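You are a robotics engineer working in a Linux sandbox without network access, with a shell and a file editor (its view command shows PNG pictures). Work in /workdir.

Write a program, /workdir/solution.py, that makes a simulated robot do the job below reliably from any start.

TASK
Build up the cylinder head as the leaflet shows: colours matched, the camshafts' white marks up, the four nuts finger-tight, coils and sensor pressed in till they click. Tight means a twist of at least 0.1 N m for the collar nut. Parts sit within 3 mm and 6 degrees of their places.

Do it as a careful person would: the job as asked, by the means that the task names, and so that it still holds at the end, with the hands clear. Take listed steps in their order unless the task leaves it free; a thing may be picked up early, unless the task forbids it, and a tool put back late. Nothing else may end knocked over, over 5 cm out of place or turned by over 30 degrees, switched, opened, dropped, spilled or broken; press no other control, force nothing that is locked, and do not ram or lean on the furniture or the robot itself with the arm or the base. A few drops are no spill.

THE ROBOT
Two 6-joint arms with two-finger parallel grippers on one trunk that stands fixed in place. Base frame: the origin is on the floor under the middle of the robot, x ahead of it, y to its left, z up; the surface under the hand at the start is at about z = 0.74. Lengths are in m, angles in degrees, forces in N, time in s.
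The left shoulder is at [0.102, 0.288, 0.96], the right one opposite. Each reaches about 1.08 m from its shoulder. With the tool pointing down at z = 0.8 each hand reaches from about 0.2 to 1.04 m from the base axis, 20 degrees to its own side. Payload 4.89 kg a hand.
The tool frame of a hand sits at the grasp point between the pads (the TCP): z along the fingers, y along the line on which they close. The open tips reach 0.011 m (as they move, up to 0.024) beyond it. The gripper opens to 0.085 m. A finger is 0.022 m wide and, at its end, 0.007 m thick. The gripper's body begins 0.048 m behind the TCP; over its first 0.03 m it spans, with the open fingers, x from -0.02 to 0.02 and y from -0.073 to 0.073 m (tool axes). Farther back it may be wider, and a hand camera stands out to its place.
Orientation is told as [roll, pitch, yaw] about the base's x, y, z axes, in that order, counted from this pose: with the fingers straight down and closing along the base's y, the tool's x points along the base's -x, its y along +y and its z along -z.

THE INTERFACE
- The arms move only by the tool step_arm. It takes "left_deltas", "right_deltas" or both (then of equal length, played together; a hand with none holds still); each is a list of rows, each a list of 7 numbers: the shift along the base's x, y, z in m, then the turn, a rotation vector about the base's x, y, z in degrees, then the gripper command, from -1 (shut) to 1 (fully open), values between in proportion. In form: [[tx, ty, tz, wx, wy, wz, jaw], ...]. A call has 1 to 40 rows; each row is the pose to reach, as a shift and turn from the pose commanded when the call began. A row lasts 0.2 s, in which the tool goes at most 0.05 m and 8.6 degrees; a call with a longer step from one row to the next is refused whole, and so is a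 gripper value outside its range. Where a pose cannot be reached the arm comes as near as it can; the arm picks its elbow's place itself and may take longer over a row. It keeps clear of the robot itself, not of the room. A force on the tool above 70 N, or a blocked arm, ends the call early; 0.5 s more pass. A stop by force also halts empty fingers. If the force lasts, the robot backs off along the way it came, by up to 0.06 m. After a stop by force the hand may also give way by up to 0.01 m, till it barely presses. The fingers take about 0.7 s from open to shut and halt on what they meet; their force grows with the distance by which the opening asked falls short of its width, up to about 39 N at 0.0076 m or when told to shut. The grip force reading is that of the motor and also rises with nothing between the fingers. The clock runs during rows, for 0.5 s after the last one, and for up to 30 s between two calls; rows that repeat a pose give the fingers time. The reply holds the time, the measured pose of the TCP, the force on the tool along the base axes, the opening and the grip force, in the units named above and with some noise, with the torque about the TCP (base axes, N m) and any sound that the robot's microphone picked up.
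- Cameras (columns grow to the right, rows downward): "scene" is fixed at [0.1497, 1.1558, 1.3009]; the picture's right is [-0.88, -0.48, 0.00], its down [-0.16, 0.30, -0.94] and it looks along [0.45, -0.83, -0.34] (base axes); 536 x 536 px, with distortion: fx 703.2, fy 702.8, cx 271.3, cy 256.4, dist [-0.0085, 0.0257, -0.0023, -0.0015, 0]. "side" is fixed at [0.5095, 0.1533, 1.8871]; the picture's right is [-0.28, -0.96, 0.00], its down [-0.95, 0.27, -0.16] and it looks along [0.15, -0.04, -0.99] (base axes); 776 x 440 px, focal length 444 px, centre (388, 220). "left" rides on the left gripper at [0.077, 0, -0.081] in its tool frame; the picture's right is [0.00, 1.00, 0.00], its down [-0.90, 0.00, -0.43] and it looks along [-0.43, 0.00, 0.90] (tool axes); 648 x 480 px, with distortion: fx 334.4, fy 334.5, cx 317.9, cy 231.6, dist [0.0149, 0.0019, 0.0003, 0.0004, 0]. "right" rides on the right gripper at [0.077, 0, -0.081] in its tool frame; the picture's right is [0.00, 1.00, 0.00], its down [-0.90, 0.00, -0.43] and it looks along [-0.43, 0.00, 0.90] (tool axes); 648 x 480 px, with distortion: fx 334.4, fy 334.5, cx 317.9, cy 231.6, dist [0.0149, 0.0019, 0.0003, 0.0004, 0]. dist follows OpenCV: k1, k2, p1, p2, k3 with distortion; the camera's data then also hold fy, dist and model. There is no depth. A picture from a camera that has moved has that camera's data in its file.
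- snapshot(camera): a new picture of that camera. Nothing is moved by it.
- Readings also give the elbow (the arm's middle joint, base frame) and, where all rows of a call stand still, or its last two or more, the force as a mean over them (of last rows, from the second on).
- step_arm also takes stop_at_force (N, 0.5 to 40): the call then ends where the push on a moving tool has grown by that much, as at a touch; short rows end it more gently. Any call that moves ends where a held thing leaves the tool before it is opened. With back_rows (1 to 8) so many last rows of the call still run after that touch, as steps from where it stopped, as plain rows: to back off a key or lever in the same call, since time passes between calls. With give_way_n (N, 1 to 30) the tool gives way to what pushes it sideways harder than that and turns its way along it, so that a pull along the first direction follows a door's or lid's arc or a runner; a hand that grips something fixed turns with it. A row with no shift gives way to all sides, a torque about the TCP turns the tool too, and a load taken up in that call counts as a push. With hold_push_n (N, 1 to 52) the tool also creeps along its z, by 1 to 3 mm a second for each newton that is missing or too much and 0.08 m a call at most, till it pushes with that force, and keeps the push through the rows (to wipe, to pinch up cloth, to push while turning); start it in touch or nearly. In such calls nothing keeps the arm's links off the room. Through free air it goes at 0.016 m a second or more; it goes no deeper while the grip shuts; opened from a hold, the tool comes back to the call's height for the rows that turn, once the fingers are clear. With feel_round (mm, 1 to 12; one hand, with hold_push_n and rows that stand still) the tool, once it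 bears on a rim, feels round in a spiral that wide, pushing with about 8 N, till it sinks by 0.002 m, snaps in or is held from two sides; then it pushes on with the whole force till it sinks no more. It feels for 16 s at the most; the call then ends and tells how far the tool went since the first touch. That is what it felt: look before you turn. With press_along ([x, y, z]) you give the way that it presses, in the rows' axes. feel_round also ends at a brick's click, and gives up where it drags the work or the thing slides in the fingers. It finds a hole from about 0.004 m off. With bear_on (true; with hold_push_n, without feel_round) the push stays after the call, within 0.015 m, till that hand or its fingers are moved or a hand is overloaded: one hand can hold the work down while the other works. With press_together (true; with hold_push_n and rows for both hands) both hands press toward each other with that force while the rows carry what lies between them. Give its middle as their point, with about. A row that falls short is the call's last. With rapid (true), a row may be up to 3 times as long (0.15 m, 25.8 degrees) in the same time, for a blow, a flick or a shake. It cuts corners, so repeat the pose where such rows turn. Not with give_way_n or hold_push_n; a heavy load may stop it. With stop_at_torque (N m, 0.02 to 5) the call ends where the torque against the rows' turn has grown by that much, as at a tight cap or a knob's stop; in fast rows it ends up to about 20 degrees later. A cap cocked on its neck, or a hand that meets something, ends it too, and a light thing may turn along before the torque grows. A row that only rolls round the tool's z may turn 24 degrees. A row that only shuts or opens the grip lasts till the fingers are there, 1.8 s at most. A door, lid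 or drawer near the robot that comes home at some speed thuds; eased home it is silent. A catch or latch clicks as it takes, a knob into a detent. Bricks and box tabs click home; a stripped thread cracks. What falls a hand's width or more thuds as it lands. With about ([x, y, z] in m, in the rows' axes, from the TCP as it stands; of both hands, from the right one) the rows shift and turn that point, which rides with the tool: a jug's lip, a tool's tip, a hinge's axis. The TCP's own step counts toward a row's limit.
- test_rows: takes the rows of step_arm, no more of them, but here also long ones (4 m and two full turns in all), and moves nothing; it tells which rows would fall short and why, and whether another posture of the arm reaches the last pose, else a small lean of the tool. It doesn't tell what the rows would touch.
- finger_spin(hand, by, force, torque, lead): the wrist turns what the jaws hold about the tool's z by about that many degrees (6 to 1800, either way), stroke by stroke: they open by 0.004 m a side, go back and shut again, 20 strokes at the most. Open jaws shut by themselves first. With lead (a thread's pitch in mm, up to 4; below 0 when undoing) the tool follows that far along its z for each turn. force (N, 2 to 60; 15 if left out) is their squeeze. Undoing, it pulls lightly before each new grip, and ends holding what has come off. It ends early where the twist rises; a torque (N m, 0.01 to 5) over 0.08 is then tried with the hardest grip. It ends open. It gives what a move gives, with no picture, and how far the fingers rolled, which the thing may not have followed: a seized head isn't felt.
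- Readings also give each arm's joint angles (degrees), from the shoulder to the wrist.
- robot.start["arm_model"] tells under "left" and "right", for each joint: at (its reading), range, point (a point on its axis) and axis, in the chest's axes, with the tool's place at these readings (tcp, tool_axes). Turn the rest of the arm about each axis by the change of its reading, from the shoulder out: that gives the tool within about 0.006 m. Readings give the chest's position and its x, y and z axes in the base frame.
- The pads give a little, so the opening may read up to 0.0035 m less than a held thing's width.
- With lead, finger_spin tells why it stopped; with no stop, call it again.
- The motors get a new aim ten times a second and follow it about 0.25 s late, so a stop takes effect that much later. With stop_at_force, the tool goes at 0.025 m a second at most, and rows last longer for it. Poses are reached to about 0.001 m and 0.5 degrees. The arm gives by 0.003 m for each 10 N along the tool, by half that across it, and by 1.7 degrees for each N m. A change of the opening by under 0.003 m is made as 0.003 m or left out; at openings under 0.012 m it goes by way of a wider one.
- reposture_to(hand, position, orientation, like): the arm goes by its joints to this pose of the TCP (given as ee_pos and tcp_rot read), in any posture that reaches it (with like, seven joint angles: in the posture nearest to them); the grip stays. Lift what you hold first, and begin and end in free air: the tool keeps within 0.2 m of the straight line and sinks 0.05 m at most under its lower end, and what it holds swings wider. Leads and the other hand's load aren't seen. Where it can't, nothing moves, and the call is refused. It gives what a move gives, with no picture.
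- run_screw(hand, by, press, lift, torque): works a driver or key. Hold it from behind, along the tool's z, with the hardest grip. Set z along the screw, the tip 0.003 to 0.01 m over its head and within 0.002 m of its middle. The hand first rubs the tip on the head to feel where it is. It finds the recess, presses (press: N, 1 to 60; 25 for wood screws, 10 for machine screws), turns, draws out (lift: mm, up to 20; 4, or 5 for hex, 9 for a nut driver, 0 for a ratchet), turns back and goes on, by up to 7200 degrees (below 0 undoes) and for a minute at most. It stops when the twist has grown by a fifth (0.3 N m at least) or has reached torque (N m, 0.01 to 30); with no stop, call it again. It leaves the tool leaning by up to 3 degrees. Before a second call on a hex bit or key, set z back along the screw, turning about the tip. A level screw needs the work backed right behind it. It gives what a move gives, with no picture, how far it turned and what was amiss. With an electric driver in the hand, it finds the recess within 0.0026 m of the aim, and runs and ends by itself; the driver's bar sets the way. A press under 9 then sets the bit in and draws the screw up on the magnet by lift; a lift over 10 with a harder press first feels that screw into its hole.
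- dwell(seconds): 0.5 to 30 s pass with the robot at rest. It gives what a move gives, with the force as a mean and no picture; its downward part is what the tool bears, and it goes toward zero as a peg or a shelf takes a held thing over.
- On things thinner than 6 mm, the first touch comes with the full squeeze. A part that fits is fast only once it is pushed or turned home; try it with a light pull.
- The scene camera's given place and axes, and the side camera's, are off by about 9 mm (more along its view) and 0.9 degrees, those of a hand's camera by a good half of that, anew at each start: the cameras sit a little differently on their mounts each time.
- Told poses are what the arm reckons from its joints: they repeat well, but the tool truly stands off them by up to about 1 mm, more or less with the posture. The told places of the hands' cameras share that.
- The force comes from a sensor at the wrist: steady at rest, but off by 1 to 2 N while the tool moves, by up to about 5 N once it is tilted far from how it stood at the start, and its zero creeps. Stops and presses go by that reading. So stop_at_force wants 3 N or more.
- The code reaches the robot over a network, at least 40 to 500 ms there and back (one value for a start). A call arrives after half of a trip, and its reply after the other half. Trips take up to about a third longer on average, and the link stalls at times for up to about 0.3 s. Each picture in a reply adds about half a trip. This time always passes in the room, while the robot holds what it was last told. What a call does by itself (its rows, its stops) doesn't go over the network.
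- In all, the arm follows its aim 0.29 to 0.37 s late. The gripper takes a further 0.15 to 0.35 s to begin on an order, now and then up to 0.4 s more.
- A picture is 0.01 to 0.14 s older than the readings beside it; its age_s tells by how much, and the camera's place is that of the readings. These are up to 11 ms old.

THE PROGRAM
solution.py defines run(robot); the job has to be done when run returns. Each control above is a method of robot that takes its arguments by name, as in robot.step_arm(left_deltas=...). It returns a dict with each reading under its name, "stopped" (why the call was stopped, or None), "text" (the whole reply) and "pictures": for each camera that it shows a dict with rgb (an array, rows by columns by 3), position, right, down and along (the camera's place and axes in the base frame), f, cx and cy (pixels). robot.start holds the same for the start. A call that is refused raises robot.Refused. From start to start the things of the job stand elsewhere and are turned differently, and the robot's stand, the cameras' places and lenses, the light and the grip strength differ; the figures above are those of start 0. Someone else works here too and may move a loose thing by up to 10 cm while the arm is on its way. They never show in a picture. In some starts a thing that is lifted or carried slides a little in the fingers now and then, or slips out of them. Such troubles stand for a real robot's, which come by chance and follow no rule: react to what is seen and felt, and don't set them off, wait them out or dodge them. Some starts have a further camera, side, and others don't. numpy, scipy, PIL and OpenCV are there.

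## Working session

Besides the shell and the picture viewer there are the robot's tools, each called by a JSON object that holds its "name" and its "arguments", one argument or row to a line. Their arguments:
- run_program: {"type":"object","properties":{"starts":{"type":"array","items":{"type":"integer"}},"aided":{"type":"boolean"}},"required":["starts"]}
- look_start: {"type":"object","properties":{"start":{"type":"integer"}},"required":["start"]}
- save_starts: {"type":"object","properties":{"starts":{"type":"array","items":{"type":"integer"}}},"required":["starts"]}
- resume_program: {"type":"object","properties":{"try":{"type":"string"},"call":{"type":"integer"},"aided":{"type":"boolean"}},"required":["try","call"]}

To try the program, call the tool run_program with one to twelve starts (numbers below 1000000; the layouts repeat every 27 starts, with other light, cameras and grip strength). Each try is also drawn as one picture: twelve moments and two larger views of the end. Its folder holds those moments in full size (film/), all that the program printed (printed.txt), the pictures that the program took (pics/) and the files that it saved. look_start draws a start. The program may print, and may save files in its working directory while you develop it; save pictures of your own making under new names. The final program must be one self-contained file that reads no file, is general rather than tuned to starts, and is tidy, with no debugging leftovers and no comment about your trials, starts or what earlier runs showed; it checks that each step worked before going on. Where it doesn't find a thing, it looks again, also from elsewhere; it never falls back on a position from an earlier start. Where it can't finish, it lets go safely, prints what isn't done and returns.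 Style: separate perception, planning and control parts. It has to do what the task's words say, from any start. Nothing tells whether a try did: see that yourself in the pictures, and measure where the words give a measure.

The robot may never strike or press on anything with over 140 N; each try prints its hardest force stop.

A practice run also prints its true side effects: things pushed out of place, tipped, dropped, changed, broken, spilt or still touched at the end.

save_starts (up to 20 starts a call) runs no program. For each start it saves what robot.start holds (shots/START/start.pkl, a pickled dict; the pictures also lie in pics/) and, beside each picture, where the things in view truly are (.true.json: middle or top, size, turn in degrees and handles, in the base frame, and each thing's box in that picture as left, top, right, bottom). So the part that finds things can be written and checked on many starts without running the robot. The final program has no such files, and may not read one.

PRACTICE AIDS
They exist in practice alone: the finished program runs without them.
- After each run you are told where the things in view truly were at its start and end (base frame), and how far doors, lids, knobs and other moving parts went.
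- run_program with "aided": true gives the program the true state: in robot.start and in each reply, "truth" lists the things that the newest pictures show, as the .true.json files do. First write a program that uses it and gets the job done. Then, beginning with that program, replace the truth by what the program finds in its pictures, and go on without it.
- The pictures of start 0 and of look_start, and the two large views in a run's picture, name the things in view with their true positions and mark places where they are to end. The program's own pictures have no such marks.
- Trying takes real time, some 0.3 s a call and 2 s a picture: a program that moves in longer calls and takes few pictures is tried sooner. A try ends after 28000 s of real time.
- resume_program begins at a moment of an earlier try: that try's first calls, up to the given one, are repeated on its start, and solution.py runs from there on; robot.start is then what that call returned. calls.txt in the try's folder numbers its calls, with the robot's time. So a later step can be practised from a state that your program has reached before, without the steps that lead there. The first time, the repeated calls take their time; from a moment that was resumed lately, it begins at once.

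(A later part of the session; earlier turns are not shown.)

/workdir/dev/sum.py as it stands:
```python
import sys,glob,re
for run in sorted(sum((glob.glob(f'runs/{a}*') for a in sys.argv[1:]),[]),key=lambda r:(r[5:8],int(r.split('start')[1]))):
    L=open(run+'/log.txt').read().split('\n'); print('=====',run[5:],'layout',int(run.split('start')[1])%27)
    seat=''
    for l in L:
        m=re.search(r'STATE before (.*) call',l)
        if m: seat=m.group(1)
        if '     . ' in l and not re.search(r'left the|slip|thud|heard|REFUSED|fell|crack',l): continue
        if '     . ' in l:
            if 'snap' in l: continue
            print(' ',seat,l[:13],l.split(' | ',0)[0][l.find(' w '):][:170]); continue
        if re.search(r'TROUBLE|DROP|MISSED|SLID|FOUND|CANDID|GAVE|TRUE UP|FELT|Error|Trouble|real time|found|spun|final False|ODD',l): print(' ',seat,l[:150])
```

{"name": "run_program", "arguments": {
  "starts": [1,2,3,5],
  "aided": true
}}

```text
start 1: the program ran to its end; ended at 3655 s after 1385 calls; force stops 0; side effects: none; picture: runs/015_start1/film.png
truly, at the start (base frame, m): red-dot tappet middle [0.542, 0.276, 0.752], turned -25.0 degrees; red-dot tappet middle [0.61, 0.111, 0.752], turned -70.0 degrees; red-dot tappet middle [0.584, 0.052, 0.752], turned -17.0 degrees; red-dot tappet middle [0.536, -0.08, 0.752], turned -82.0 degrees; red-band camshaft middle [0.857, 0.05, 0.759], turned -83.0 degrees; blue-dot tappet middle [0.649, 0.198, 0.752], turned 85.0 degrees; blue-dot tappet middle [0.546, 0.175, 0.752], turned 150.0 degrees; blue-dot tappet middle [0.585, -0.014, 0.752], turned -172.0 degrees; blue-dot tappet middle [0.521, 0.022, 0.752], turned -6.0 degrees; blue-band camshaft middle [0.789, 0.338, 0.764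], turned 3.0 degrees; bearing bridge middle [0.795, -0.195, 0.75], turned 125.0 degrees; bearing bridge middle [0.59, -0.277, 0.75], turned -5.0 degrees; collar nut middle [0.665, -0.137, 0.747], turned 38.0 degrees; collar nut middle [0.642, -0.371, 0.747], turned 47.0 degrees; collar nut middle [0.881, -0.095, 0.747], turned 162.0 degrees; collar nut middle [0.686, -0.178, 0.747], turned -119.0 degrees
truly, at the end (base frame, m): red-dot tappet middle [0.679, -0.003, 0.803], turned -2.0 degrees; red-dot tappet middle [0.679, -0.037, 0.803], turned 58.0 degrees; red-dot tappet middle [0.679, 0.087, 0.803], turned 44.0 degrees; red-dot tappet middle [0.679, 0.053, 0.803], turned -46.0 degrees; red-band camshaft middle [0.679, 0.017, 0.829], turned -90.0 degrees; blue-dot tappet middle [0.751, 0.087, 0.803], turned 144.0 degrees; blue-dot tappet middle [0.751, -0.003, 0.803], turned 159.0 degrees; blue-dot tappet middle [0.751, -0.037, 0.803], turned -124.0 degrees; blue-dot tappet middle [0.751, 0.053, 0.803], turned 5.0 degrees; blue-band camshaft middle [0.751, 0.017, 0.829], turned -90.0 degrees; bearing bridge middle [0.715, 0.115, 0.839], turned 90.0 degrees; bearing bridge middle [0.716, -0.065, 0.839], turned -90.0 degrees; collar nut middle [0.655, -0.065, 0.863], turned 150.0 degrees; collar nut middle [0.655, 0.115, 0.863], turned -90.0 degrees; collar nut middle [0.775, 0.115, 0.856], turned 169.0 degrees; collar nut middle [0.775, -0.065, 0.863], turned 168.0 degrees
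The cylinder head is built up.

start 2: the program ran to its end; ended at 4686 s after 1592 calls; force stops 2, the hardest at 72 N; side effects: none; picture: runs/015_start2/film.png
truly, at the start (base frame, m): red-dot tappet middle [0.591, 0.15, 0.752], turned -64.0 degrees; red-dot tappet middle [0.605, 0.372, 0.752], turned 95.0 degrees; red-dot tappet middle [0.581, 0.063, 0.752], turned -126.0 degrees; red-dot tappet middle [0.598, 0.286, 0.752], turned 43.0 degrees; red-band camshaft middle [0.809, 0.263, 0.771], turned -89.0 degrees; blue-dot tappet middle [0.688, 0.268, 0.752], turned -22.0 degrees; blue-dot tappet middle [1.057, 0.239, 0.752], turned 59.0 degrees; blue-dot tappet middle [0.651, 0.041, 0.752], turned 5.0 degrees; blue-dot tappet middle [0.701, 0.129, 0.752], turned 38.0 degrees; blue-band camshaft middle [0.881, 0.263, 0.771], turned -89.0 degrees; bearing bridge middle [0.929, -0.185, 0.75], turned 165.0 degrees; bearing bridge middle [0.613, -0.091, 0.75], turned 128.0 degrees; collar nut middle [0.775, -0.24, 0.747], turned -31.0 degrees; collar nut middle [0.842, -0.237, 0.747], turned -179.0 degrees; collar nut middle [0.742, -0.429, 0.747], turned -39.0 degrees; collar nut middle [0.686, -0.479, 0.747], turned 129.0 degrees
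truly, at the end (base frame, m): red-dot tappet middle [0.729, -0.087, 0.803], turned -129.0 degrees; red-dot tappet middle [0.729, -0.053, 0.803], turned 17.0 degrees; red-dot tappet middle [0.729, 0.037, 0.803], turned 145.0 degrees; red-dot tappet middle [0.729, 0.003, 0.803], turned -4.0 degrees; red-band camshaft middle [0.729, -0.033, 0.829], turned -90.0 degrees; blue-dot tappet middle [0.801, -0.087, 0.803], turned -108.0 degrees; blue-dot tappet middle [0.801, -0.053, 0.803], turned 25.0 degrees; blue-dot tappet middle [0.801, 0.037, 0.803], turned -74.0 degrees; blue-dot tappet middle [0.801, 0.003, 0.803], turned -144.0 degrees; blue-band camshaft middle [0.801, -0.032, 0.829], turned -90.0 degrees; bearing bridge middle [0.765, 0.065, 0.839], turned 90.0 degrees; bearing bridge middle [0.765, -0.116, 0.839], turned 90.0 degrees; collar nut middle [0.825, 0.065, 0.856], turned -9.0 degrees; collar nut middle [0.825, -0.115, 0.863], turned -42.0 degrees; collar nut middle [0.705, 0.065, 0.863], turned -150.0 degrees; collar nut middle [0.705, -0.115, 0.863], turned -29.0 degrees
Not done: blue camshaft

start 3: the program ran to its end; ended at 17154 s after 5356 calls; force stops 0; side effects: none; picture: runs/015_start3/film.png
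truly, at the start (base frame, m): red-dot tappet middle [0.639, 0.031, 0.752], turned -12.0 degrees; red-dot tappet middle [0.639, -0.167, 0.752], turned 157.0 degrees; red-dot tappet middle [0.65, 0.213, 0.752], turned 119.0 degrees; red-dot tappet middle [0.643, 0.09, 0.752], turned 91.0 degrees; red-band camshaft middle [0.79, 0.134, 0.771], turned -102.0 degrees; blue-dot tappet middle [0.683, 0.16, 0.752], turned -89.0 degrees; blue-dot tappet middle [0.962, 0.182, 0.752], turned -160.0 degrees; blue-dot tappet middle [0.594, 0.082, 0.752], turned -22.0 degrees; blue-dot tappet middle [0.58, -0.081, 0.752], turned 50.0 degrees; blue-band camshaft middle [0.86, 0.119, 0.771], turned -102.0 degrees; bearing bridge middle [0.938, -0.138, 0.75], turned 176.0 degrees; bearing bridge middle [0.849, -0.289, 0.75], turned 90.0 degrees; collar nut middle [0.65, -0.115, 0.747], turned 100.0 degrees; collar nut middle [0.65, -0.498, 0.747], turned -64.0 degrees; collar nut middle [0.589, -0.483, 0.747], turned -38.0 degrees; collar nut middle [0.671, -0.3, 0.747], turned 122.0 degrees
truly, at the end (base frame, m): red-dot tappet middle [0.64, 0.031, 0.752], turned -12.0 degrees; red-dot tappet middle [0.639, -0.167, 0.752], turned 157.0 degrees; red-dot tappet middle [0.65, 0.213, 0.752], turned 119.0 degrees; red-dot tappet middle [0.648, 0.102, 0.752], turned 138.0 degrees; red-band camshaft middle [0.657, -0.337, 0.759], turned -89.0 degrees; blue-dot tappet middle [0.801, -0.097, 0.803], turned -67.0 degrees; blue-dot tappet middle [0.801, -0.153, 0.803], turned 149.0 degrees; blue-dot tappet middle [0.801, -0.187, 0.803], turned 25.0 degrees; blue-dot tappet middle [0.801, -0.063, 0.803], turned 119.0 degrees; blue-band camshaft middle [0.801, -0.133, 0.829], turned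 -90.0 degrees; bearing bridge middle [0.955, -0.036, 0.813], turned -90.0 degrees; bearing bridge middle [0.765, -0.035, 0.839], turned 90.0 degrees; collar nut middle [0.731, -0.154, 0.799], turned 33.0 degrees; collar nut middle [0.705, -0.035, 0.863], turned -165.0 degrees; collar nut middle [0.825, -0.215, 0.863], turned -165.0 degrees; collar nut middle [0.825, -0.035, 0.856], turned -25.0 degrees
Not done: red tappet 1, red tappet 2, red tappet 3, red tappet 4, red camshaft, bridge 2, nut 4

start 5: the program ran to its end; ended at 10087 s after 2937 calls; force stops 1, the hardest at 70 N; side effects: none; picture: runs/015_start5/film.png
truly, at the start (base frame, m): red-dot tappet middle [0.531, 0.283, 0.752], turned -36.0 degrees; red-dot tappet middle [0.545, 0.071, 0.752], turned 105.0 degrees; red-dot tappet middle [0.535, 0.134, 0.752], turned 128.0 degrees; red-dot tappet middle [0.894, 0.047, 0.752], turned 60.0 degrees; red-band camshaft middle [0.747, 0.232, 0.771], turned -95.0 degrees; blue-dot tappet middle [0.964, 0.143, 0.752], turned 55.0 degrees; blue-dot tappet middle [0.515, 0.01, 0.752], turned -111.0 degrees; blue-dot tappet middle [0.588, 0.27, 0.752], turned 179.0 degrees; blue-dot tappet middle [0.618, 0.139, 0.752], turned 61.0 degrees; blue-band camshaft middle [0.818, 0.225, 0.771], turned -95.0 degrees; bearing bridge middle [0.665, -0.43, 0.75], turned 88.0 degrees; bearing bridge middle [0.575, -0.085, 0.75], turned 136.0 degrees; collar nut middle [0.567, -0.173, 0.747], turned -107.0 degrees; collar nut middle [0.615, -0.309, 0.747], turned 158.0 degrees; collar nut middle [0.768, -0.215, 0.747], turned 72.0 degrees; collar nut middle [0.97, -0.368, 0.747], turned 33.0 degrees
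truly, at the end (base frame, m): red-dot tappet middle [0.679, -0.053, 0.803], turned -19.0 degrees; red-dot tappet middle [0.679, -0.087, 0.803], turned 166.0 degrees; red-dot tappet middle [0.679, 0.003, 0.803], turned 137.0 degrees; red-dot tappet middle [0.679, 0.037, 0.803], turned 10.0 degrees; red-band camshaft middle [0.679, -0.033, 0.829], turned -90.0 degrees; blue-dot tappet middle [0.751, 0.003, 0.803], turned -10.0 degrees; blue-dot tappet middle [0.751, -0.087, 0.803], turned -42.0 degrees; blue-dot tappet middle [0.751, -0.053, 0.803], turned -162.0 degrees; blue-dot tappet middle [0.751, 0.037, 0.803], turned 98.0 degrees; blue-band camshaft middle [0.855, 0.131, 0.759], turned -99.0 degrees; bearing bridge middle [0.716, -0.115, 0.839], turned 90.0 degrees; bearing bridge middle [0.715, 0.065, 0.845], turned -90.0 degrees; collar nut middle [0.775, 0.065, 0.857], turned -158.0 degrees; collar nut middle [0.775, -0.115, 0.863], turned 75.0 degrees; collar nut middle [0.801, 0.066, 0.748], turned -147.0 degrees; collar nut middle [0.655, -0.115, 0.863], turned -105.0 degrees
Not done: blue camshaft, bridge 1, nut 2, coil 2
```

```bash
cd /workdir && python3 dev/sum.py 015_start1 015_start2
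```

```text
===== 015_start1 layout 1
   [ 45  106.7] found all head [714.75  25.03 805.91] [array([-0.04, -0.01,  0.14]), array([ 0.04,  0.01, -0.14])]
  blue tappet 1 [ 55  144.0] CANDIDATE blue tappet [649.7  197.3  752.35] [ 0.05 -0.03  1.  ] 0.85
  blue tappet 1 [ 59  156.4] FOUND blue tappet [649.46 197.7  751.84] [ 0.02 -0.01  1.  ] None
  blue tappet 1 [ 59  156.4] TROUBLE a blue tappet was not where it had been
  blue tappet 1 [ 68  176.9] CANDIDATE bridge [ 589.9  -276.61  749.82] [0.02 0.   1.  ] 0.82
  blue tappet 1 [ 72  187.9] FOUND bridge [ 589.86 -276.63  749.79] [ 0.02 -0.    1.  ] None
  blue tappet 1 [ 72  187.9] TROUBLE a bridge was not where it had been
  blue tappet 1 [ 81  209.9] CANDIDATE blue tappet [649.9  197.53 752.17] [-0.04  0.05  1.  ] 0.84
  blue tappet 1 [ 85  222.4] FOUND blue tappet [649.64 197.65 751.74] [-0.01  0.02  1.  ] None
  blue tappet 1 [ 85  222.4] TROUBLE a blue tappet was not where it had been
  blue tappet 1 [ 94  242.9] CANDIDATE bridge [ 590.07 -276.64  749.69] [0.03 0.   1.  ] 0.87
  blue tappet 1 [ 98  254.1] FOUND bridge [ 589.97 -276.79  749.74] [ 0.02 -0.    1.  ] None
  blue tappet 1 [ 98  254.1] TROUBLE a bridge was not where it had been
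  blue tappet 1 [107  276.1] CANDIDATE blue tappet [649.86 197.81 752.13] [-0.04  0.04  1.  ] 0.86
  blue tappet 1 [111  288.9] FOUND blue tappet [649.69 197.82 751.75] [-0.02  0.02  1.  ] None
  blue tappet 1 [111  288.9] TROUBLE a blue tappet was not where it had been
  blue tappet 1 [120  309.6] CANDIDATE bridge [ 589.95 -276.57  749.72] [0.02 0.   1.  ] 0.84
  blue tappet 1 [124  320.6] FOUND bridge [ 589.96 -276.67  749.52] [ 0.02 -0.    1.  ] None
  blue tappet 1 [124  320.6] TROUBLE a bridge was not where it had been
  blue tappet 1 [132  335.9] CANDIDATE bridge [ 590.14 -276.78  749.8 ] [0.03 0.   1.  ] 0.87
  blue tappet 1 [136  346.5] FOUND bridge [ 589.93 -276.93  749.61] [ 0.02 -0.    1.  ] None
  blue tappet 1 [136  346.5] TROUBLE a bridge was not where it had been
  blue tappet 1 [145  368.2] CANDIDATE blue tappet [649.79 197.49 752.29] [-0.03  0.07  1.  ] 0.78
  blue tappet 1 [149  381.2] FOUND blue tappet [649.53 197.7  752.01] [-0.01  0.03  1.  ] None
  blue tappet 1 [149  381.2] TROUBLE a blue tappet was not where it had been
  blue tappet 1 [158  401.8] CANDIDATE bridge [ 795.07 -195.56  749.28] [-0.06 -0.    1.  ] 0.85
  blue tappet 1 [162  413.7] FOUND bridge [ 795.19 -195.58  749.04] [-0.05  0.    1.  ] None
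  blue tappet 1 [162  413.7] TROUBLE a bridge was not where it had been
  blue tappet 1 [171  437.5] CANDIDATE blue tappet [649.75 197.51 752.2 ] [ 0.06 -0.01  1.  ] 0.86
  blue tappet 1 [175  450.8] FOUND blue tappet [649.57 197.75 751.64] [ 0.03 -0.    1.  ] None
  blue tappet 1 [175  450.8] TROUBLE a blue tappet was not where it had been
  blue tappet 1 [184  471.4] CANDIDATE bridge [ 590.06 -276.74  749.57] [0.03 0.   1.  ] 0.88
  blue tappet 1 [188  481.5] FOUND bridge [ 589.84 -276.8   749.56] [ 0.02 -0.    1.  ] None
  blue tappet 1 [188  481.5] TROUBLE a bridge was not where it had been
  blue tappet 1 [197  501.9] CANDIDATE blue tappet [547.15 175.12 751.82] [-0.02  0.06  1.  ] 0.85
  blue tappet 1 [201  513.0] FOUND blue tappet [546.78 175.14 751.86] [-0.    0.02  1.  ] None
  blue tappet 1 [201  513.0] TROUBLE a blue tappet was not where it had been
  blue tappet 1 [211  539.9] CANDIDATE blue tappet [649.82 197.66 752.06] [-0.03  0.06  1.  ] 0.87
  blue tappet 1 [215  552.7] FOUND blue tappet [649.5  197.82 751.69] [-0.01  0.02  1.  ] None
  blue tappet 1 [215  552.7] TROUBLE a blue tappet was not where it had been
  blue tappet 1 [225  579.8] CANDIDATE blue tappet [649.89 197.7  751.97] [ 0.07 -0.01  1.  ] 0.83
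  blue tappet 1 [229  592.4] FOUND blue tappet [649.49 197.79 751.84] [ 0.02 -0.01  1.  ] None
  blue tappet 1 [229  592.4] TROUBLE a blue tappet was not where it had been
  blue tappet 1 [229  592.4] GAVE UP the blue tappet 1 could not be fitted: a blue tappet was not where it had been
  blue tappet 2 [239  619.4] CANDIDATE blue tappet [650.   197.78 751.69] [-0.05 -0.04  1.  ] 0.85
  blue tappet 2 [243  632.0] FOUND blue tappet [649.69 197.89 751.69] [-0.03 -0.01  1.  ] None
  blue tappet 2 [243  632.0] TROUBLE a blue tappet was not where it had been
  blue tappet 2 [253  659.1] CANDIDATE blue tappet [650.15 197.8  751.39] [-0.02  0.06  1.  ] 0.88
  blue tappet 2 [257  671.6] FOUND blue tappet [649.64 197.68 751.46] [0.   0.02 1.  ] None
  blue tappet 2 [257  671.6] TROUBLE a blue tappet was not where it had been
  blue tappet 2 [267  698.9] CANDIDATE blue tappet [649.75 197.59 752.03] [ 0.05 -0.    1.  ] 0.86
  blue tappet 2 [271  711.4] FOUND blue tappet [649.46 197.66 751.87] [ 0.02 -0.01  1.  ] None
  blue tappet 2 [271  711.4] TROUBLE a blue tappet was not where it had been
  blue tappet 2 [281  738.5] CANDIDATE blue tappet [649.9  197.69 751.92] [-0.02  0.06  1.  ] 0.86
  blue tappet 2 [285  750.9] FOUND blue tappet [649.47 197.81 751.99] [0.   0.03 1.  ] None
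  blue tappet 2 [285  750.9] TROUBLE a blue tappet was not where it had been
  blue tappet 2 [295  777.9] CANDIDATE blue tappet [649.82 197.61 752.09] [-0.03  0.06  1.  ] 0.86
  blue tappet 2 [299  790.4] FOUND blue tappet [649.5  197.83 751.84] [-0.01  0.03  1.  ] None
  blue tappet 2 [299  790.4] TROUBLE a blue tappet was not where it had been
  blue tappet 2 [308  810.8] CANDIDATE sensor [ 669.27 -218.31  752.75] [ 1.   -0.    0.02] 0.77
  blue tappet 2 [312  821.3] FOUND sensor [ 669.35 -218.17  752.69] [ 1.   -0.    0.02] None
  blue tappet 2 [312  821.3] TROUBLE a sensor was not where it had been
  blue tappet 2 [324  852.3] FELT ROUND [-0.34  0.37 -0.3 ] [0.8 0.7 1.1]
  blue tappet 3 [336  876.1] CANDIDATE red tappet [542.12 275.65 752.13] [-0.02 -0.04  1.  ] 0.85
  blue tappet 3 [340  886.6] FOUND red tappet [541.88 275.64 752.01] [-0.01 -0.01  1.  ] None
  blue tappet 3 [340  886.6] TROUBLE a red tappet was not where it had been
  blue tappet 3 [352  913.0] FORCED DROP blue tappet at height 91
  blue tappet 3 [352  913.0] DROPPED blue tappet [737.86 158.09 872.84]
  blue tappet 3 [360  932.2] CANDIDATE blue tappet [749.55 171.81 753.21] [ 1.   -0.    0.05] 0.63
  blue tappet 3 [364  952.0] FOUND blue tappet [749.22 171.9  753.62] [ 1.   -0.    0.05] None
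  blue tappet 3 [364  952.0] TROUBLE a blue tappet was not where it had been
  blue tappet 3 [374  981.9] CANDIDATE red tappet [542.58 275.16 751.56] [-0.01  0.05  1.  ] 0.84
  blue tappet 3 [378  991.1] FOUND red tappet [542.04 274.96 751.73] [0.01 0.02 1.  ] None
  blue tappet 3 [378  991.1] TROUBLE a red tappet was not where it had been
  blue tappet 3 [388 1019.5] CANDIDATE red tappet [542.22 274.99 751.87] [-0.02  0.05  1.  ] 0.87
  blue tappet 3 [392 1028.7] FOUND red tappet [542.06 275.11 751.8 ] [-0.01  0.03  1.  ] None
  blue tappet 3 [392 1028.7] TROUBLE a red tappet was not where it had been
  blue tappet 3 [402 1057.4] CANDIDATE red tappet [542.58 275.38 751.96] [ 0.04 -0.02  1.  ] 0.84
  blue tappet 3 [406 1067.0] FOUND red tappet [542.62 275.63 751.78] [0.03 0.   1.  ] None
  blue tappet 3 [406 1067.0] TROUBLE a red tappet was not where it had been
  blue tappet 3 [416 1095.5] CANDIDATE red tappet [542.18 275.28 751.84] [-0.04  0.04  1.  ] 0.87
  blue tappet 3 [420 1104.9] FOUND red tappet [541.94 275.28 751.73] [-0.01  0.02  1.  ] None
  blue tappet 3 [420 1104.9] TROUBLE a red tappet was not where it had been
  blue tappet 4 [448 1161.5] FORCED DROP blue tappet at height 12
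  blue tappet 4 [448 1161.5] DROPPED blue tappet [566.6  119.93 794.76]
  blue tappet 4 [456 1178.2] CANDIDATE blue tappet [560.37 162.8  751.9 ] [0.04 0.02 1.  ] 0.86
  blue tappet 4 [460 1192.5] FOUND blue tappet [559.68 162.59 751.95] [-0.   -0.02  1.  ] None
  blue tappet 4 [460 1192.5] TROUBLE a blue tappet was not where it had been
  red tappet 1 [487 1253.5] CANDIDATE red tappet [542.41 275.29 751.97] [-0.02  0.06  1.  ] 0.86
  red tappet 1 [491 1262.8] FOUND red tappet [542.06 275.32 751.73] [-0.    0.02  1.  ] None
  red tappet 1 [491 1262.8] TROUBLE a red tappet was not where it had been
  red tappet 2 [520 1314.8] FORCED DROP red tappet at height 59
  red tappet 2 [520 1314.8] DROPPED red tappet [605.87  29.77 840.84]
  red tappet 2 [527 1325.0] CANDIDATE red tappet [600.24  59.14 751.14] [ 0.05 -0.    1.  ] 0.85
  red tappet 2 [532 1346.2] FOUND red tappet [599.72  59.2  751.71] [0.03 0.   1.  ] None
  red tappet 2 [532 1346.2] TROUBLE a red tappet was not where it had been
  red tappet 2 [542 1373.4] CANDIDATE red tappet [542.18 275.3  752.2 ] [-0.04  0.04  1.  ] 0.81
  red tappet 2 [546 1382.5] FOUND red tappet [542.   275.07 751.82] [-0.01  0.02  1.  ] None
  red tappet 2 [546 1382.5] TROUBLE a red tappet was not where it had been
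  red tappet 2 [556 1408.7] CANDIDATE red tappet [542.49 275.39 752.3 ] [ 0.03 -0.03  1.  ] 0.84
  red tappet 2 [560 1417.9] FOUND red tappet [542.48 275.44 751.76] [ 0.01 -0.02  1.  ] None
  red tappet 2 [560 1417.9] TROUBLE a red tappet was not where it had been
  red tappet 2 [569 1436.9] CANDIDATE red tappet [536.83 -80.55 751.88] [ 0.04 -0.03  1.  ] 0.86
  red tappet 2 [573 1448.0] FOUND red tappet [536.7  -80.35 751.88] [ 0.03 -0.01  1.  ] None
  red tappet 2 [573 1448.0] TROUBLE a red tappet was not where it had been
  red tappet 3 [598 1491.4] CANDIDATE bridge [ 794.45 -194.9   749.89] [0.02 0.   1.  ] 0.88
  red tappet 3 [604 1516.6] FOUND bridge [ 794.54 -195.08  749.68] [-0. -0.  1.] None
  red tappet 3 [604 1516.6] TROUBLE a bridge was not where it had been
  red tappet 3 [616 1545.3] FORCED DROP red tappet at height 75
  red tappet 3 [616 1545.3] DROPPED red tappet [615.25  39.21 857.04]
  red tappet 3 [624 1562.1] CANDIDATE red tappet [584.43   5.75 752.2 ] [ 0.04 -0.03  1.  ] 0.87
  red tappet 3 [629 1583.5] FOUND red tappet [584.01   6.09 752.09] [0. 0. 1.] None
  red tappet 3 [629 1583.5] TROUBLE a red tappet was not where it had been
  red tappet 3 [638 1601.0] SLID [ 0.56 -0.02 -1.57] [ 0.26  2.24 -0.01] 0.74 44 22
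  red tappet 3 [641 1608.0] FELT ROUND [-1.28 -1.18  1.28] [ 0.9 -1.   0.6]
  red tappet 4 [653 1630.4] SLID [ 0.94  0.04 -1.3 ] [ 0.03 -3.71  0.  ] 0.76 45 23
  blue tappet 1 [670 1662.6] == blue tappet 1 left cost 4.6 final False lean 15 0 to [-0.  1.  0.]
  blue tappet 1 [679 1682.7] FORCED DROP blue tappet at height 11
  blue tappet 1 [679 1682.7] DROPPED blue tappet [652.24 232.19 794.92]
  blue tappet 1 [686 1693.0] CANDIDATE blue tappet [663.71 233.79 753.89] [-1.    0.08  0.  ] 0.75
  blue tappet 1 [690 1705.4] FOUND blue tappet [663.82 233.91 753.64] [-1.    0.08  0.01] None
  blue tappet 1 [690 1705.4] TROUBLE a blue tappet was not where it had been
  blue tappet 1 [694 1715.5] == blue tappet 1 left cost 5.2 final False lean 56 36 to [0. 0. 1.]
  blue camshaft [729 1794.3] == blue camshaft left cost 0.7 final False lean 4 7 to [1.   0.   0.08]
  blue camshaft [738 1813.9] FORCED DROP blue camshaft at height 20
  blue camshaft [738 1813.9] DROPPED blue camshaft [741.66 319.79 812.28]
  blue camshaft [745 1823.9] CANDIDATE blue camshaft [767.5  328.45 761.55] [-1.    0.    0.09] 0.63
  blue camshaft [749 1838.9] FOUND blue camshaft [767.35 328.52 761.29] [0.99 0.14 0.1 ] None
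  blue camshaft [749 1838.9] TROUBLE a blue camshaft was not where it had been
  red camshaft [777 1910.3] CANDIDATE bridge [ 590.01 -276.65  749.76] [-0.05  0.    1.  ] 0.87
  red camshaft [781 1921.0] FOUND bridge [ 589.53 -276.65  749.76] [0.01 0.   1.  ] None
  red camshaft [781 1921.0] TROUBLE a bridge was not where it had been
  red camshaft [786 1945.5] == red camshaft left cost 3.1 final False lean 1 16 to [1.   0.   0.08]
  red camshaft [795 1970.2] FORCED DROP red camshaft at height 43
  red camshaft [795 1970.2] DROPPED red camshaft [842.2 127.4 831.8]
  red camshaft [803 1988.2] CANDIDATE red camshaft [842.56 106.44 769.28] [ 1.   -0.   -0.02] 0.6
  red camshaft [809 2016.6] FOUND red camshaft [842.52 106.44 769.41] [ 0.9  -0.44 -0.02] None
  red camshaft [809 2016.6] TROUBLE a red camshaft was not where it had been
  red camshaft [813 2032.9] == red camshaft left cost 2.7 final False lean 7 24 to [1.   0.   0.08]
  red camshaft [834 2093.8] ODD: no low way
  bridge 1 [854 2142.3] CANDIDATE nut [790.52  78.33 806.75] [ 0.92 -0.07  0.38] 0.56
  bridge 1 [866 2177.5] CANDIDATE nut [997.24  11.71 763.6 ] [-0.62 -0.01  0.78] 0.44
  bridge 1 [872 2225.9] CANDIDATE nut [781.21  20.73 807.74] [0.83 0.08 0.56] 0.43
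  bridge 1 [903 2302.4] CANDIDATE nut [ 642.45 -371.25  746.64] [-0.02  0.01  1.  ] 0.77
  bridge 1 [907 2339.9] FOUND nut [ 642.36 -371.2   746.93] [0. 0. 1.] None
  bridge 1 [907 2339.9] TROUBLE a nut was not where it had been
  bridge 1 [918 2361.3] FORCED DROP bridge at height 33
  bridge 1 [918 2361.3] DROPPED bridge [873.21 -21.37 813.  ]
  bridge 1 [926 2382.6] CANDIDATE bridge [869.61 -40.66 749.48] [0.05 0.01 1.  ] 0.82
  bridge 1 [933 2415.6] FOUND bridge [869.49 -40.36 749.7 ] [0.01 0.   1.  ] None
  bridge 1 [933 2415.6] TROUBLE a bridge was not where it had been
  bridge 2 [959 2472.1] FORCED DROP bridge at height 25
  bridge 2 [959 2472.1] DROPPED bridge [ 629.96 -186.31  805.  ]
  bridge 2 [966 2483.0] CANDIDATE bridge [ 616.16 -211.58  749.45] [ 0.04 -0.    1.  ] 0.87
  bridge 2 [970 2493.3] FOUND bridge [ 615.67 -211.46  749.73] [-0.01 -0.    1.  ] None
  bridge 2 [970 2493.3] TROUBLE a bridge was not where it had been
  nut 1 [1002 2561.7]  w 20.0 0.1 heard: thud
  nut 1 [1004 2564.6] FORCED DROP nut at height 119
  nut 1 [1004 2564.6] DROPPED nut [714.7  -78.51 896.23]
  nut 1 [1012 2585.4] CANDIDATE nut [ 744.68 -140.84  748.16] [ 0.99 -0.03 -0.14] 0.62
  nut 1 [1016 2600.9] FOUND nut [ 744.4  -141.02  747.75] [ 0.99 -0.05 -0.12] None
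  nut 1 [1016 2600.9] TROUBLE a nut was not where it had been
  nut 1 [1033 2792.5] spun 2151.0 the twist at the wrist rose to the torque asked for 2254
  nut 2 [1046 2819.2] FORCED DROP nut at height 129
  nut 2 [1046 2819.2] DROPPED nut [654.1  102.11 905.86]
  nut 2 [1054 2836.6] CANDIDATE nut [591.45 140.89 747.4 ] [ 0.98 -0.03 -0.17] 0.6
  nut 2 [1058 2852.0] FOUND nut [591.79 140.47 747.38] [ 0.99 -0.07 -0.1 ] None
  nut 2 [1058 2852.0] TROUBLE a nut was not where it had been
  nut 3 [1078 2915.0] == nut 3 right cost 7.2 final False lean 52 27 to [0.37 0.21 0.91]
  nut 3 [1087 2932.2] FORCED DROP nut at height 37
  nut 3 [1087 2932.2] DROPPED nut [604.24 -60.73 816.66]
  nut 3 [1094 2943.0] CANDIDATE nut [ 645.26 -142.64  745.96] [-0.13 -0.03  0.99] 0.48
  nut 3 [1104 2966.7] CANDIDATE nut [ 644.61 -141.72  746.28] [ 0.97 -0.04  0.24] 0.58
  nut 3 [1108 3007.9] CANDIDATE nut [ 644.61 -141.7   746.29] [ 0.97 -0.03  0.24] 0.58
  nut 3 [1112 3015.1] FOUND nut [ 645.12 -141.81  745.8 ] [ 0.98 -0.04  0.18] None
  nut 3 [1112 3015.1] TROUBLE a nut was not where it had been
  nut 3 [1117 3032.3] == nut 3 left cost 7.8 final False lean 5 57 to [0.57 0.   0.82]
  nut 3 [1138 3086.4] CANDIDATE nut [613.75 234.65 747.08] [0.01 0.02 1.  ] 0.86
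  nut 3 [1142 3096.6] FOUND nut [613.58 234.92 747.36] [-0.    0.02  1.  ] None
< truncated lines 182-304 >
...67.69 750.08] [ 1.    0.   -0.02] 0.8
  bridge 1 [686 1722.2] FOUND bridge [639.29 -67.74 749.77] [ 1.    0.   -0.02] None
  bridge 1 [686 1722.2] TROUBLE a bridge was not where it had been
  bridge 2 [704 1785.4] == bridge 2 right cost 9.7 final False lean 40 50 to [0. 1. 0.]
  bridge 2 [713 1810.7] FORCED DROP bridge at height 14
  bridge 2 [713 1810.7] DROPPED bridge [656.41   4.38 848.99]
  bridge 2 [720 1821.1] CANDIDATE bridge [644.15 -35.61 750.63] [ 1.    0.   -0.05] 0.92
  bridge 2 [724 1833.1] FOUND bridge [643.89 -35.87 750.34] [ 1.   -0.   -0.04] None
  bridge 2 [724 1833.1] TROUBLE a bridge was not where it had been
  bridge 2 [729 1855.2] == bridge 2 left cost 9.4 final False lean 23 20 to [-1. -0.  0.]
  bridge 2 [744 1898.9] == bridge 2 left cost 9.3 final False lean 41 50 to [0. 1. 0.]
  bridge 2 [759 1937.5] == bridge 2 left cost 6.1 final False lean 54 36 to [0. 0. 1.]
  nut 1 [801 2029.0] FORCED DROP nut at height 17
  nut 1 [801 2029.0] DROPPED nut [ 885.4  -129.45  794.98]
  nut 1 [808 2043.7] CANDIDATE nut [ 890.35 -173.9   748.2 ] [-0.01  0.02  1.  ] 0.88
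  nut 1 [812 2057.1] FOUND nut [ 890.31 -173.97  747.8 ] [-0.01  0.02  1.  ] None
  nut 1 [812 2057.1] TROUBLE a nut was not where it had been
  nut 1 [826 2244.9] spun 2160.0 the twist at the wrist rose to the torque asked for 2267
  nut 2 [839 2270.0] FORCED DROP nut at height 110
  nut 2 [839 2270.0] DROPPED nut [689.57  20.42 887.22]
  nut 2 [846 2279.6] CANDIDATE nut [644.16  45.35 748.18] [-0.   -0.01 -1.  ] 0.91
  nut 2 [852 2305.6] FOUND nut [644.19  45.29 747.82] [ 0.  0. -1.] None
  nut 2 [852 2305.6] TROUBLE a nut was not where it had been
  nut 3 [874 2379.7] == nut 3 left cost 8.9 final False lean 45 37 to [ 0.99  0.   -0.14]
  nut 3 [883 2397.0] FORCED DROP nut at height 11
  nut 3 [883 2397.0] DROPPED nut [674.34 131.71 790.71]
  nut 3 [890 2407.3] CANDIDATE nut [651.06 125.24 745.91] [-0.99 -0.06  0.15] 0.59
  nut 3 [894 2421.1] FOUND nut [651.18 125.56 746.51] [-0.99 -0.07  0.14] None
  nut 3 [894 2421.1] TROUBLE a nut was not where it had been
  nut 3 [901 2443.7] == nut 3 right cost 6.8 final False lean 58 24 to [0. 0. 1.]
  nut 3 [910 2464.4] CANDIDATE nut [650.73 126.79 748.23] [ 0.99 -0.04 -0.13] 0.72
  nut 3 [914 2476.6] FOUND nut [650.95 126.83 748.14] [ 0.99 -0.07 -0.11] None
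  nut 3 [914 2476.6] TROUBLE a nut was not where it had been
  nut 3 [918 2490.2] == nut 3 left cost 12.0 final False lean 15 62 to [ 0.5  -0.29  0.82]
  nut 3 [923 2500.8]   w 0.0 30.5 stopped in row 3 (left hand): the held thing left the tool; the commanded pose is now the measured one
  nut 3 [923 2500.8] DROPPED nut [651.7  127.77 760.59]
  nut 3 [930 2510.9] CANDIDATE nut [651.79 121.39 748.73] [ 0.96 -0.01 -0.29] 0.69
  nut 3 [934 2522.8] FOUND nut [652.5  121.65 747.56] [ 0.99 -0.01 -0.17] None
  nut 3 [934 2522.8] TROUBLE a nut was not where it had been
  nut 3 [938 2535.9] == nut 3 left cost 11.4 final False lean 45 32 to [-0.41  0.11  0.91]
  nut 3 [946 2554.3] SLID [ 4.84  0.02 -2.16] [ 0.35 -5.42 -0.5 ] 1.0 17 13
  nut 3 [963 2596.5] CANDIDATE nut [674.32 186.04 747.69] [-0.02  0.02  1.  ] 0.8
  nut 3 [967 2608.7] FOUND nut [674.33 186.13 747.63] [-0.04  0.02  1.  ] None
  nut 3 [967 2608.7] TROUBLE a nut was not where it had been
  nut 4 [985 2663.2] == nut 4 right cost 1.3 final False lean 12 12 to [0. 0. 1.]
  nut 4 [990 2672.9] ODD: no low way
  nut 4 [1008 2716.1] FORCED DROP nut at height 58
  nut 4 [1008 2716.1] DROPPED nut [653.35 -62.67 835.42]
  nut 4 [1015 2727.0] CANDIDATE nut [641.82 -36.54 747.91] [-0.02  0.04  1.  ] 0.75
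  nut 4 [1020 2747.6] FOUND nut [641.83 -36.32 747.45] [-0.01  0.01  1.  ] None
  nut 4 [1020 2747.6] TROUBLE a nut was not where it had been
  nut 4 [1027 2766.9] TROUBLE a cradle was not where it had been
  sensor [1052 2824.7] ODD: no low way
  coil 1 [1072 2867.9] ODD: no low way
  coil 2 [1093 2910.8] == coil 2 right cost 1.9 final False lean 15 3 to [1.   0.   0.06]
  coil 2 [1103 2937.6] FORCED DROP coil at height 11
  coil 2 [1103 2937.6] DROPPED coil [648.25 131.43 795.11]
  coil 2 [1111 2956.3] CANDIDATE coil [666.42  84.75 754.18] [1.   0.   0.04] 0.75
  coil 2 [1115 2966.1] FOUND coil [666.38  84.73 754.25] [ 1.   -0.    0.06] None
  coil 2 [1115 2966.1] TROUBLE a coil was not where it had been
  coil 2 [1125 2992.8] SLID [-0.77 -0.05  0.53] [-0.05 -9.71  0.04] 0.76 106 54
  coil 2 [1125 2992.8] ODD: no low way
  blue camshaft [1147 3029.3] TROUBLE the blue camshaft can't be rolled in place
  blue camshaft [1152 3070.1] == blue camshaft right cost 11.6 final False lean 19 40 to [ 0.64 -0.76  0.08]
  blue camshaft [1159 3093.8] d
  blue camshaft [1161 3096.9] FORCED DROP blue camshaft at height 28
  blue camshaft [1161 3096.9] DROPPED blue camshaft [801.21 -31.73 871.43]
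  blue camshaft [1170 3117.9] CANDIDATE blue camshaft [800.96 -31.02 828.99] [ 1. -0. -0.] 0.58
  blue camshaft [1175 3144.3] FOUND blue camshaft [801.07 -31.09 829.13] [ 0.26 -0.97 -0.  ] blue camshaft
  blue camshaft [1175 3144.3] TROUBLE a blue camshaft was not where it had been
  blue camshaft [1179 3150.5] TROUBLE the blue camshaft can't be rolled in place
  blue camshaft [1183 3181.8] == blue camshaft right cost 11.0 final False lean 22 40 to [ 0.64 -0.76  0.08]
  blue camshaft [1189 3206.3]  w 0.0 30.3 stops so far: 1, the hardest at 72 N | stopped in row 4 (right hand): the held thing left the tool; the commanded pose is now the measured one
  blue camshaft [1189 3206.3] DROPPED blue camshaft [801.57 -31.32 893.27]
  blue camshaft [1198 3227.2] CANDIDATE blue camshaft [801.28 -30.56 828.99] [ 1.   -0.01  0.  ] 0.59
  blue camshaft [1203 3253.2] FOUND blue camshaft [801.17 -30.65 829.3 ] [ 0.6 -0.8  0. ] blue camshaft
  blue camshaft [1203 3253.2] TROUBLE a blue camshaft was not where it had been
  blue camshaft [1207 3259.4] TROUBLE the blue camshaft can't be rolled in place
  blue camshaft [1211 3288.3] TROUBLE a blue camshaft can't be taken
  blue camshaft [1215 3305.9] == blue camshaft right cost 9.9 final False lean 7 35 to [ 0.9  -0.42  0.08]
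  blue camshaft [1221 3327.6]  w 0.0 33.3 stops so far: 1, the hardest at 72 N | stopped in row 4 (right hand): the held thing left the tool; the commanded pose is now the measured one
  blue camshaft [1221 3327.6] DROPPED blue camshaft [801.07 -30.73 889.91]
  blue camshaft [1230 3348.3] CANDIDATE blue camshaft [801.35 -31.28 828.95] [1. 0. 0.] 0.61
  blue camshaft [1235 3374.0] FOUND blue camshaft [801.24 -31.24 829.22] [ 0.63 -0.78 -0.  ] blue camshaft
  blue camshaft [1235 3374.0] TROUBLE a blue camshaft was not where it had been
  blue camshaft [1239 3380.2] TROUBLE the blue camshaft can't be rolled in place
  blue camshaft [1243 3410.4] == blue camshaft right cost 9.6 final False lean 10 35 to [ 0.9  -0.42  0.08]
  blue camshaft [1249 3432.9]  w 0.0 32.7 stops so far: 1, the hardest at 72 N | stopped in row 4 (right hand): the held thing left the tool; the commanded pose is now the measured one
  blue camshaft [1249 3432.9] DROPPED blue camshaft [801.1  -31.27 888.95]
  blue camshaft [1258 3453.6] CANDIDATE blue camshaft [800.98 -30.16 828.98] [ 1. -0.  0.] 0.57
  blue camshaft [1263 3479.2] FOUND blue camshaft [801.04 -30.26 829.4 ] [ 0.72 -0.69 -0.  ] blue camshaft
  blue camshaft [1263 3479.2] TROUBLE a blue camshaft was not where it had been
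  blue camshaft [1267 3485.3] TROUBLE the blue camshaft can't be rolled in place
  blue camshaft [1271 3514.4] == blue camshaft right cost 10.0 final False lean 18 35 to [ 0.9  -0.42  0.08]
  blue camshaft [1277 3537.5] DROPPED blue camshaft [801.94 -29.36 843.93]
  blue camshaft [1285 3556.7] CANDIDATE blue camshaft [801.01 -30.02 829.15] [ 1. -0. -0.] 0.57
  blue camshaft [1290 3582.7] FOUND blue camshaft [800.88 -30.16 829.56] [ 0.92 -0.38 -0.  ] blue camshaft
  blue camshaft [1290 3582.7] TROUBLE a blue camshaft was not where it had been
  blue camshaft [1294 3588.9] TROUBLE the blue camshaft can't be rolled in place
  blue camshaft [1298 3610.2] == blue camshaft right cost 6.5 final False lean 12 34 to [1.   0.   0.08]
  blue camshaft [1304 3628.0]  w 0.0 32.8 stops so far: 2, the hardest at 72 N | stopped in row 4 (right hand): the held thing left the tool; the commanded pose is now the measured one
  blue camshaft [1304 3628.0] DROPPED blue camshaft [801.69 -30.44 893.26]
  blue camshaft [1313 3648.9] CANDIDATE blue camshaft [801.01 -30.81 828.87] [ 1. -0.  0.] 0.59
  blue camshaft [1318 3674.2] FOUND blue camshaft [800.8  -30.69 829.78] [ 0.85 -0.52 -0.01] blue camshaft
  blue camshaft [1318 3674.2] TROUBLE a blue camshaft was not where it had been
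  blue camshaft [1322 3680.3] TROUBLE the blue camshaft can't be rolled in place
  blue camshaft [1322 3680.3] GAVE UP the blue camshaft could not be fitted: the blue camshaft can't be rolled in place
  blue camshaft [1331 3723.2] == blue camshaft right cost 8.1 final False lean 15 46 to [1.   0.   0.08]
  blue camshaft [1337 3743.2]  w 0.0 28.7 stops so far: 2, the hardest at 72 N | stopped in row 4 (right hand): the held thing left the tool; the commanded pose is now the measured one
  blue camshaft [1338 3743.2] d
  blue camshaft [1340 3746.6] FORCED DROP blue camshaft at height 137
  blue camshaft [1340 3746.6] DROPPED blue camshaft [800.46 -30.3  923.01]
  blue camshaft [1347 3757.4] CANDIDATE blue camshaft [801.02 -30.2  828.77] [ 1. -0. -0.] 0.6
  blue camshaft [1351 3775.8] FOUND blue camshaft [800.86 -30.21 829.2 ] [ 0.37 -0.93  0.  ] blue camshaft
  blue camshaft [1351 3775.8] TROUBLE a blue camshaft was not where it had been
  blue camshaft [1355 3780.9] TROUBLE the blue camshaft can't be rolled in place
  blue camshaft [1360 3817.0] == blue camshaft right cost 11.7 final False lean 7 50 to [ 0.9  -0.42  0.08]
  blue camshaft [1366 3838.1]  w 0.0 29.7 stops so far: 2, the hardest at 72 N | stopped in row 4 (right hand): the held thing left the tool; the commanded pose is now the measured one
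  blue camshaft [1366 3838.1] DROPPED blue camshaft [801.61 -30.33 891.34]
  blue camshaft [1373 3849.0] CANDIDATE blue camshaft [797.4   21.18 847.92] [-0.97 -0.    0.25] 0.2
  blue camshaft [1384 3897.1] CANDIDATE blue camshaft [1061.78 -112.15  806.03] [-0.96 -0.02 -0.29] 0.25
  blue camshaft [1384 3897.1] CANDIDATE blue camshaft [789.33 -19.77 854.54] [ 1.    0.   -0.04] 0.19
  blue camshaft [1410 3994.9] CANDIDATE blue camshaft [1066.38  -82.41  823.9 ] [-0.96  0.    0.29] 0.26
  blue camshaft [1410 3994.9] CANDIDATE blue camshaft [1062.    -88.42  827.54] [-0.86  0.02  0.51] 0.25
  blue camshaft [1435 4092.9] CANDIDATE blue camshaft [1066.38  -82.41  823.9 ] [-0.96  0.    0.29] 0.26
  blue camshaft [1435 4092.9] CANDIDATE blue camshaft [1093.74  -97.46  873.72] [-0.98  0.    0.19] 0.24
  blue camshaft [1435 4092.9] TROUBLE a blue camshaft can't be found
  blue camshaft [1444 4152.1] CANDIDATE blue camshaft [800.96 -30.15 829.18] [ 1.    0.   -0.01] 0.61
  blue camshaft [1449 4176.1] FOUND blue camshaft [800.99 -30.23 829.06] [ 0.32 -0.95 -0.01] blue camshaft
  blue camshaft [1449 4176.1] TROUBLE a blue camshaft had to be looked for
  blue camshaft [1454 4191.8] TROUBLE the blue camshaft can't be rolled in place
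  blue camshaft [1458 4209.2] == blue camshaft left cost 11.9 final False lean 6 50 to [ 0.9  -0.42  0.08]
  blue camshaft [1465 4240.9]  w 0.0 29.0 stops so far: 2, the hardest at 72 N | stopped in row 4 (left hand): the held thing left the tool; the commanded pose is now the measured one
  blue camshaft [1465 4240.9] DROPPED blue camshaft [802.02 -30.34 888.89]
  blue camshaft [1473 4261.7] CANDIDATE blue camshaft [801.16 -30.71 829.09] [ 1. -0.  0.] 0.6
  blue camshaft [1478 4286.6] FOUND blue camshaft [801.11 -30.74 829.45] [ 0.66 -0.75  0.  ] blue camshaft
  blue camshaft [1478 4286.6] TROUBLE a blue camshaft was not where it had been
  blue camshaft [1483 4301.5] TROUBLE the blue camshaft can't be rolled in place
  blue camshaft [1487 4330.8] == blue camshaft right cost 9.5 final False lean 13 35 to [ 0.9  -0.42  0.08]
  blue camshaft [1493 4352.8]  w 0.0 29.7 stops so far: 2, the hardest at 72 N | stopped in row 4 (right hand): the held thing left the tool; the commanded pose is now the measured one
  blue camshaft [1493 4352.8] DROPPED blue camshaft [801.07 -30.72 890.9 ]
  blue camshaft [1502 4373.7] CANDIDATE blue camshaft [801.05 -30.49 829.14] [ 1. -0.  0.] 0.59
  blue camshaft [1507 4399.8] FOUND blue camshaft [800.87 -30.55 829.89] [ 0.88 -0.48  0.01] blue camshaft
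  blue camshaft [1507 4399.8] TROUBLE a blue camshaft was not where it had been
  blue camshaft [1511 4406.0] TROUBLE the blue camshaft can't be rolled in place
  blue camshaft [1515 4428.6] == blue camshaft right cost 8.7 final False lean 18 46 to [1.   0.   0.08]
  blue camshaft [1522 4454.7]  w 0.0 31.1 stops so far: 2, the hardest at 72 N | stopped in row 4 (right hand): the held thing left the tool; the commanded pose is now the measured one
  blue camshaft [1522 4454.7] DROPPED blue camshaft [798.87 -31.62 896.53]
  blue camshaft [1529 4465.8] CANDIDATE blue camshaft [800.85 -30.86 829.42] [ 1. -0.  0.] 0.66
  blue camshaft [1533 4483.7] FOUND blue camshaft [801.   -30.66 829.35] [ 0.86 -0.51 -0.  ] blue camshaft
  blue camshaft [1533 4483.7] TROUBLE a blue camshaft was not where it had been
  blue camshaft [1537 4489.0] TROUBLE the blue camshaft can't be rolled in place
  blue camshaft [1542 4520.5] == blue camshaft right cost 8.2 final False lean 16 46 to [1.   0.   0.08]
  blue camshaft [1548 4540.4]  w 0.0 32.6 stops so far: 2, the hardest at 72 N | stopped in row 4 (right hand): the held thing left the tool; the commanded pose is now the measured one
  blue camshaft [1548 4540.4] DROPPED blue camshaft [796.06 -33.47 889.68]
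  blue camshaft [1555 4551.5] CANDIDATE blue camshaft [800.97 -30.45 829.25] [ 1.    0.05 -0.  ] 0.62
  blue camshaft [1559 4569.6] FOUND blue camshaft [801.06 -30.51 829.  ] [ 0.64 -0.77  0.  ] blue camshaft
  blue camshaft [1559 4569.6] TROUBLE a blue camshaft was not where it had been
  blue camshaft [1563 4575.0] TROUBLE the blue camshaft can't be rolled in place
  blue camshaft [1567 4604.7] == blue camshaft right cost 9.6 final False lean 10 35 to [ 0.9  -0.42  0.08]
  blue camshaft [1573 4626.4]  w 0.0 32.7 stops so far: 2, the hardest at 72 N | stopped in row 4 (right hand): the held thing left the tool; the commanded pose is now the measured one
  blue camshaft [1573 4626.4] DROPPED blue camshaft [800.96 -30.24 893.39]
  blue camshaft [1582 4647.2] CANDIDATE blue camshaft [801.32 -29.73 828.41] [ 1.  0. -0.] 0.63
  blue camshaft [1587 4672.5] FOUND blue camshaft [801.03 -29.96 829.56] [ 0.65 -0.76  0.01] blue camshaft
  blue camshaft [1587 4672.5] TROUBLE a blue camshaft was not where it had been
  blue camshaft [1587 4672.5] GAVE UP the blue camshaft could not be fitted: a blue camshaft was not where it had been
  blue camshaft [1592 4686.3] real time 5055 cpu 1488
```

```bash
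cd /workdir && sed -n '/STATE before blue tappet 1/,$p' runs/015_start1/log.txt | head -24 | cut -c1-200; for s in 1 2 3 5; do tail -1 runs/015_start$s/log.txt; done; cat runs/015_start1/calls.txt | tail -3
```

```text
[ 45  106.7] #### STATE before blue tappet 1 call 45 real 79
[ 46  122.0]     .  l 22  [ 328.9  689.3 1179.9] [ 0.   0.  44.9] F [ 0.2 -0.1 -0.2] T [0.02 0.   0.  ] w 85.2 0.0 
[ 47  127.6]     .  r 23  [594.   20.4 843.9] [-10.8   8.9  39.1] F [ 0.1 -0.1  0.4] T [0.03 0.02 0.  ] w 85.2 0.1 
[ 48  127.6]     . look right 18
[ 48  127.6]       track blue tappet 1 0.68 62 [ 0.48  0.32 -0.01  0.01 -0.08 -3.16]
[ 48  127.6] inspected blue tappet [585.1  -13.67 751.91] [0. 0. 1.]
[ 49  133.1]     .  r 22  [ 328.6 -689.3 1180.2] [ -0.2   0.1 -45. ] F [0.3 0.  0. ] T [0.   0.05 0.  ] w 85.2 0.0 
[ 50  137.7]     .  l 19  [683.4 197.9 924.4] [ -5.   13.2 -20.7] F [ 0.8 -0.6  0.7] T [ 0.11  0.1  -0.01] w 85.2 0.1 
[ 51  137.7]     . look left 19
[ 52  140.4]     .  l 8  [598.2 195.8 921.1] [  0.2 -14.2   0.1] F [ 0.   1.2 -0.4] T [-0.19 -0.03 -0.06] w 85.2 0.1 
[ 53  140.4]     . look left 20
[ 54  144.0]     .  l 13  [646.5 148.5 920.6] [  7.1 -12.1  59.3] F [-0.1  0.6 -0.2] T [-0.09 -0.01 -0.03] w 85.2 0.0 
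[ 55  144.0]     . look left 21
[ 55  144.0] CANDIDATE blue tappet [649.7  197.3  752.35] [ 0.05 -0.03  1.  ] 0.85
[ 56  151.9]     .  l 7  [705.8 212.1 835.4] [24.9 13.5 63.1] F [ 0.3 -2.6  1.2] T [ 0.38 -0.03 -0.14] w 85.2 0.1 
[ 57  151.9]     . look left 22
[ 58  156.4]     .  l 17  [666.3 236.6 844.9] [-26.2  -9.3 -17.7] F [-0.4 -1.1  0.6] T [ 0.18 -0.11  0.03] w 85.2 0.0 
[ 59  156.4]     . look left 23
[ 59  156.4]       track blue tappet 2 0.77 124 [-0.3   0.53 -0.56  0.34  2.76  3.28]
[ 59  156.4] FOUND blue tappet [649.46 197.7  751.84] [ 0.02 -0.01  1.  ] None
[ 59  156.4] TROUBLE a blue tappet was not where it had been
[ 60  161.4]     .  l 18  [ 329.1  689.  1180.2] [ 0.  0. 45.] F [ 0.3 -0.5 -0.2] T [ 0.08  0.04 -0.02] w 85.2 0.1 
[ 61  166.8]     .  r 23  [614.4  10.  843. ] [-6.1 12.7 19.3] F [-0.5  0.1  0.2] T [ 0.   -0.07  0.03] w 85.2 0.0 
[ 62  166.8]     . look right 24
[1385 3654.7] real time 3665 cpu 818
[1592 4686.3] real time 5055 cpu 1488
[5356 17154.3] real time 17774 cpu 6628
[2937 10086.9] real time 11823 cpu 3495
1383 3648.6 s step_arm
1384 3648.8 s snapshot
1385 3654.7 s step_arm
```

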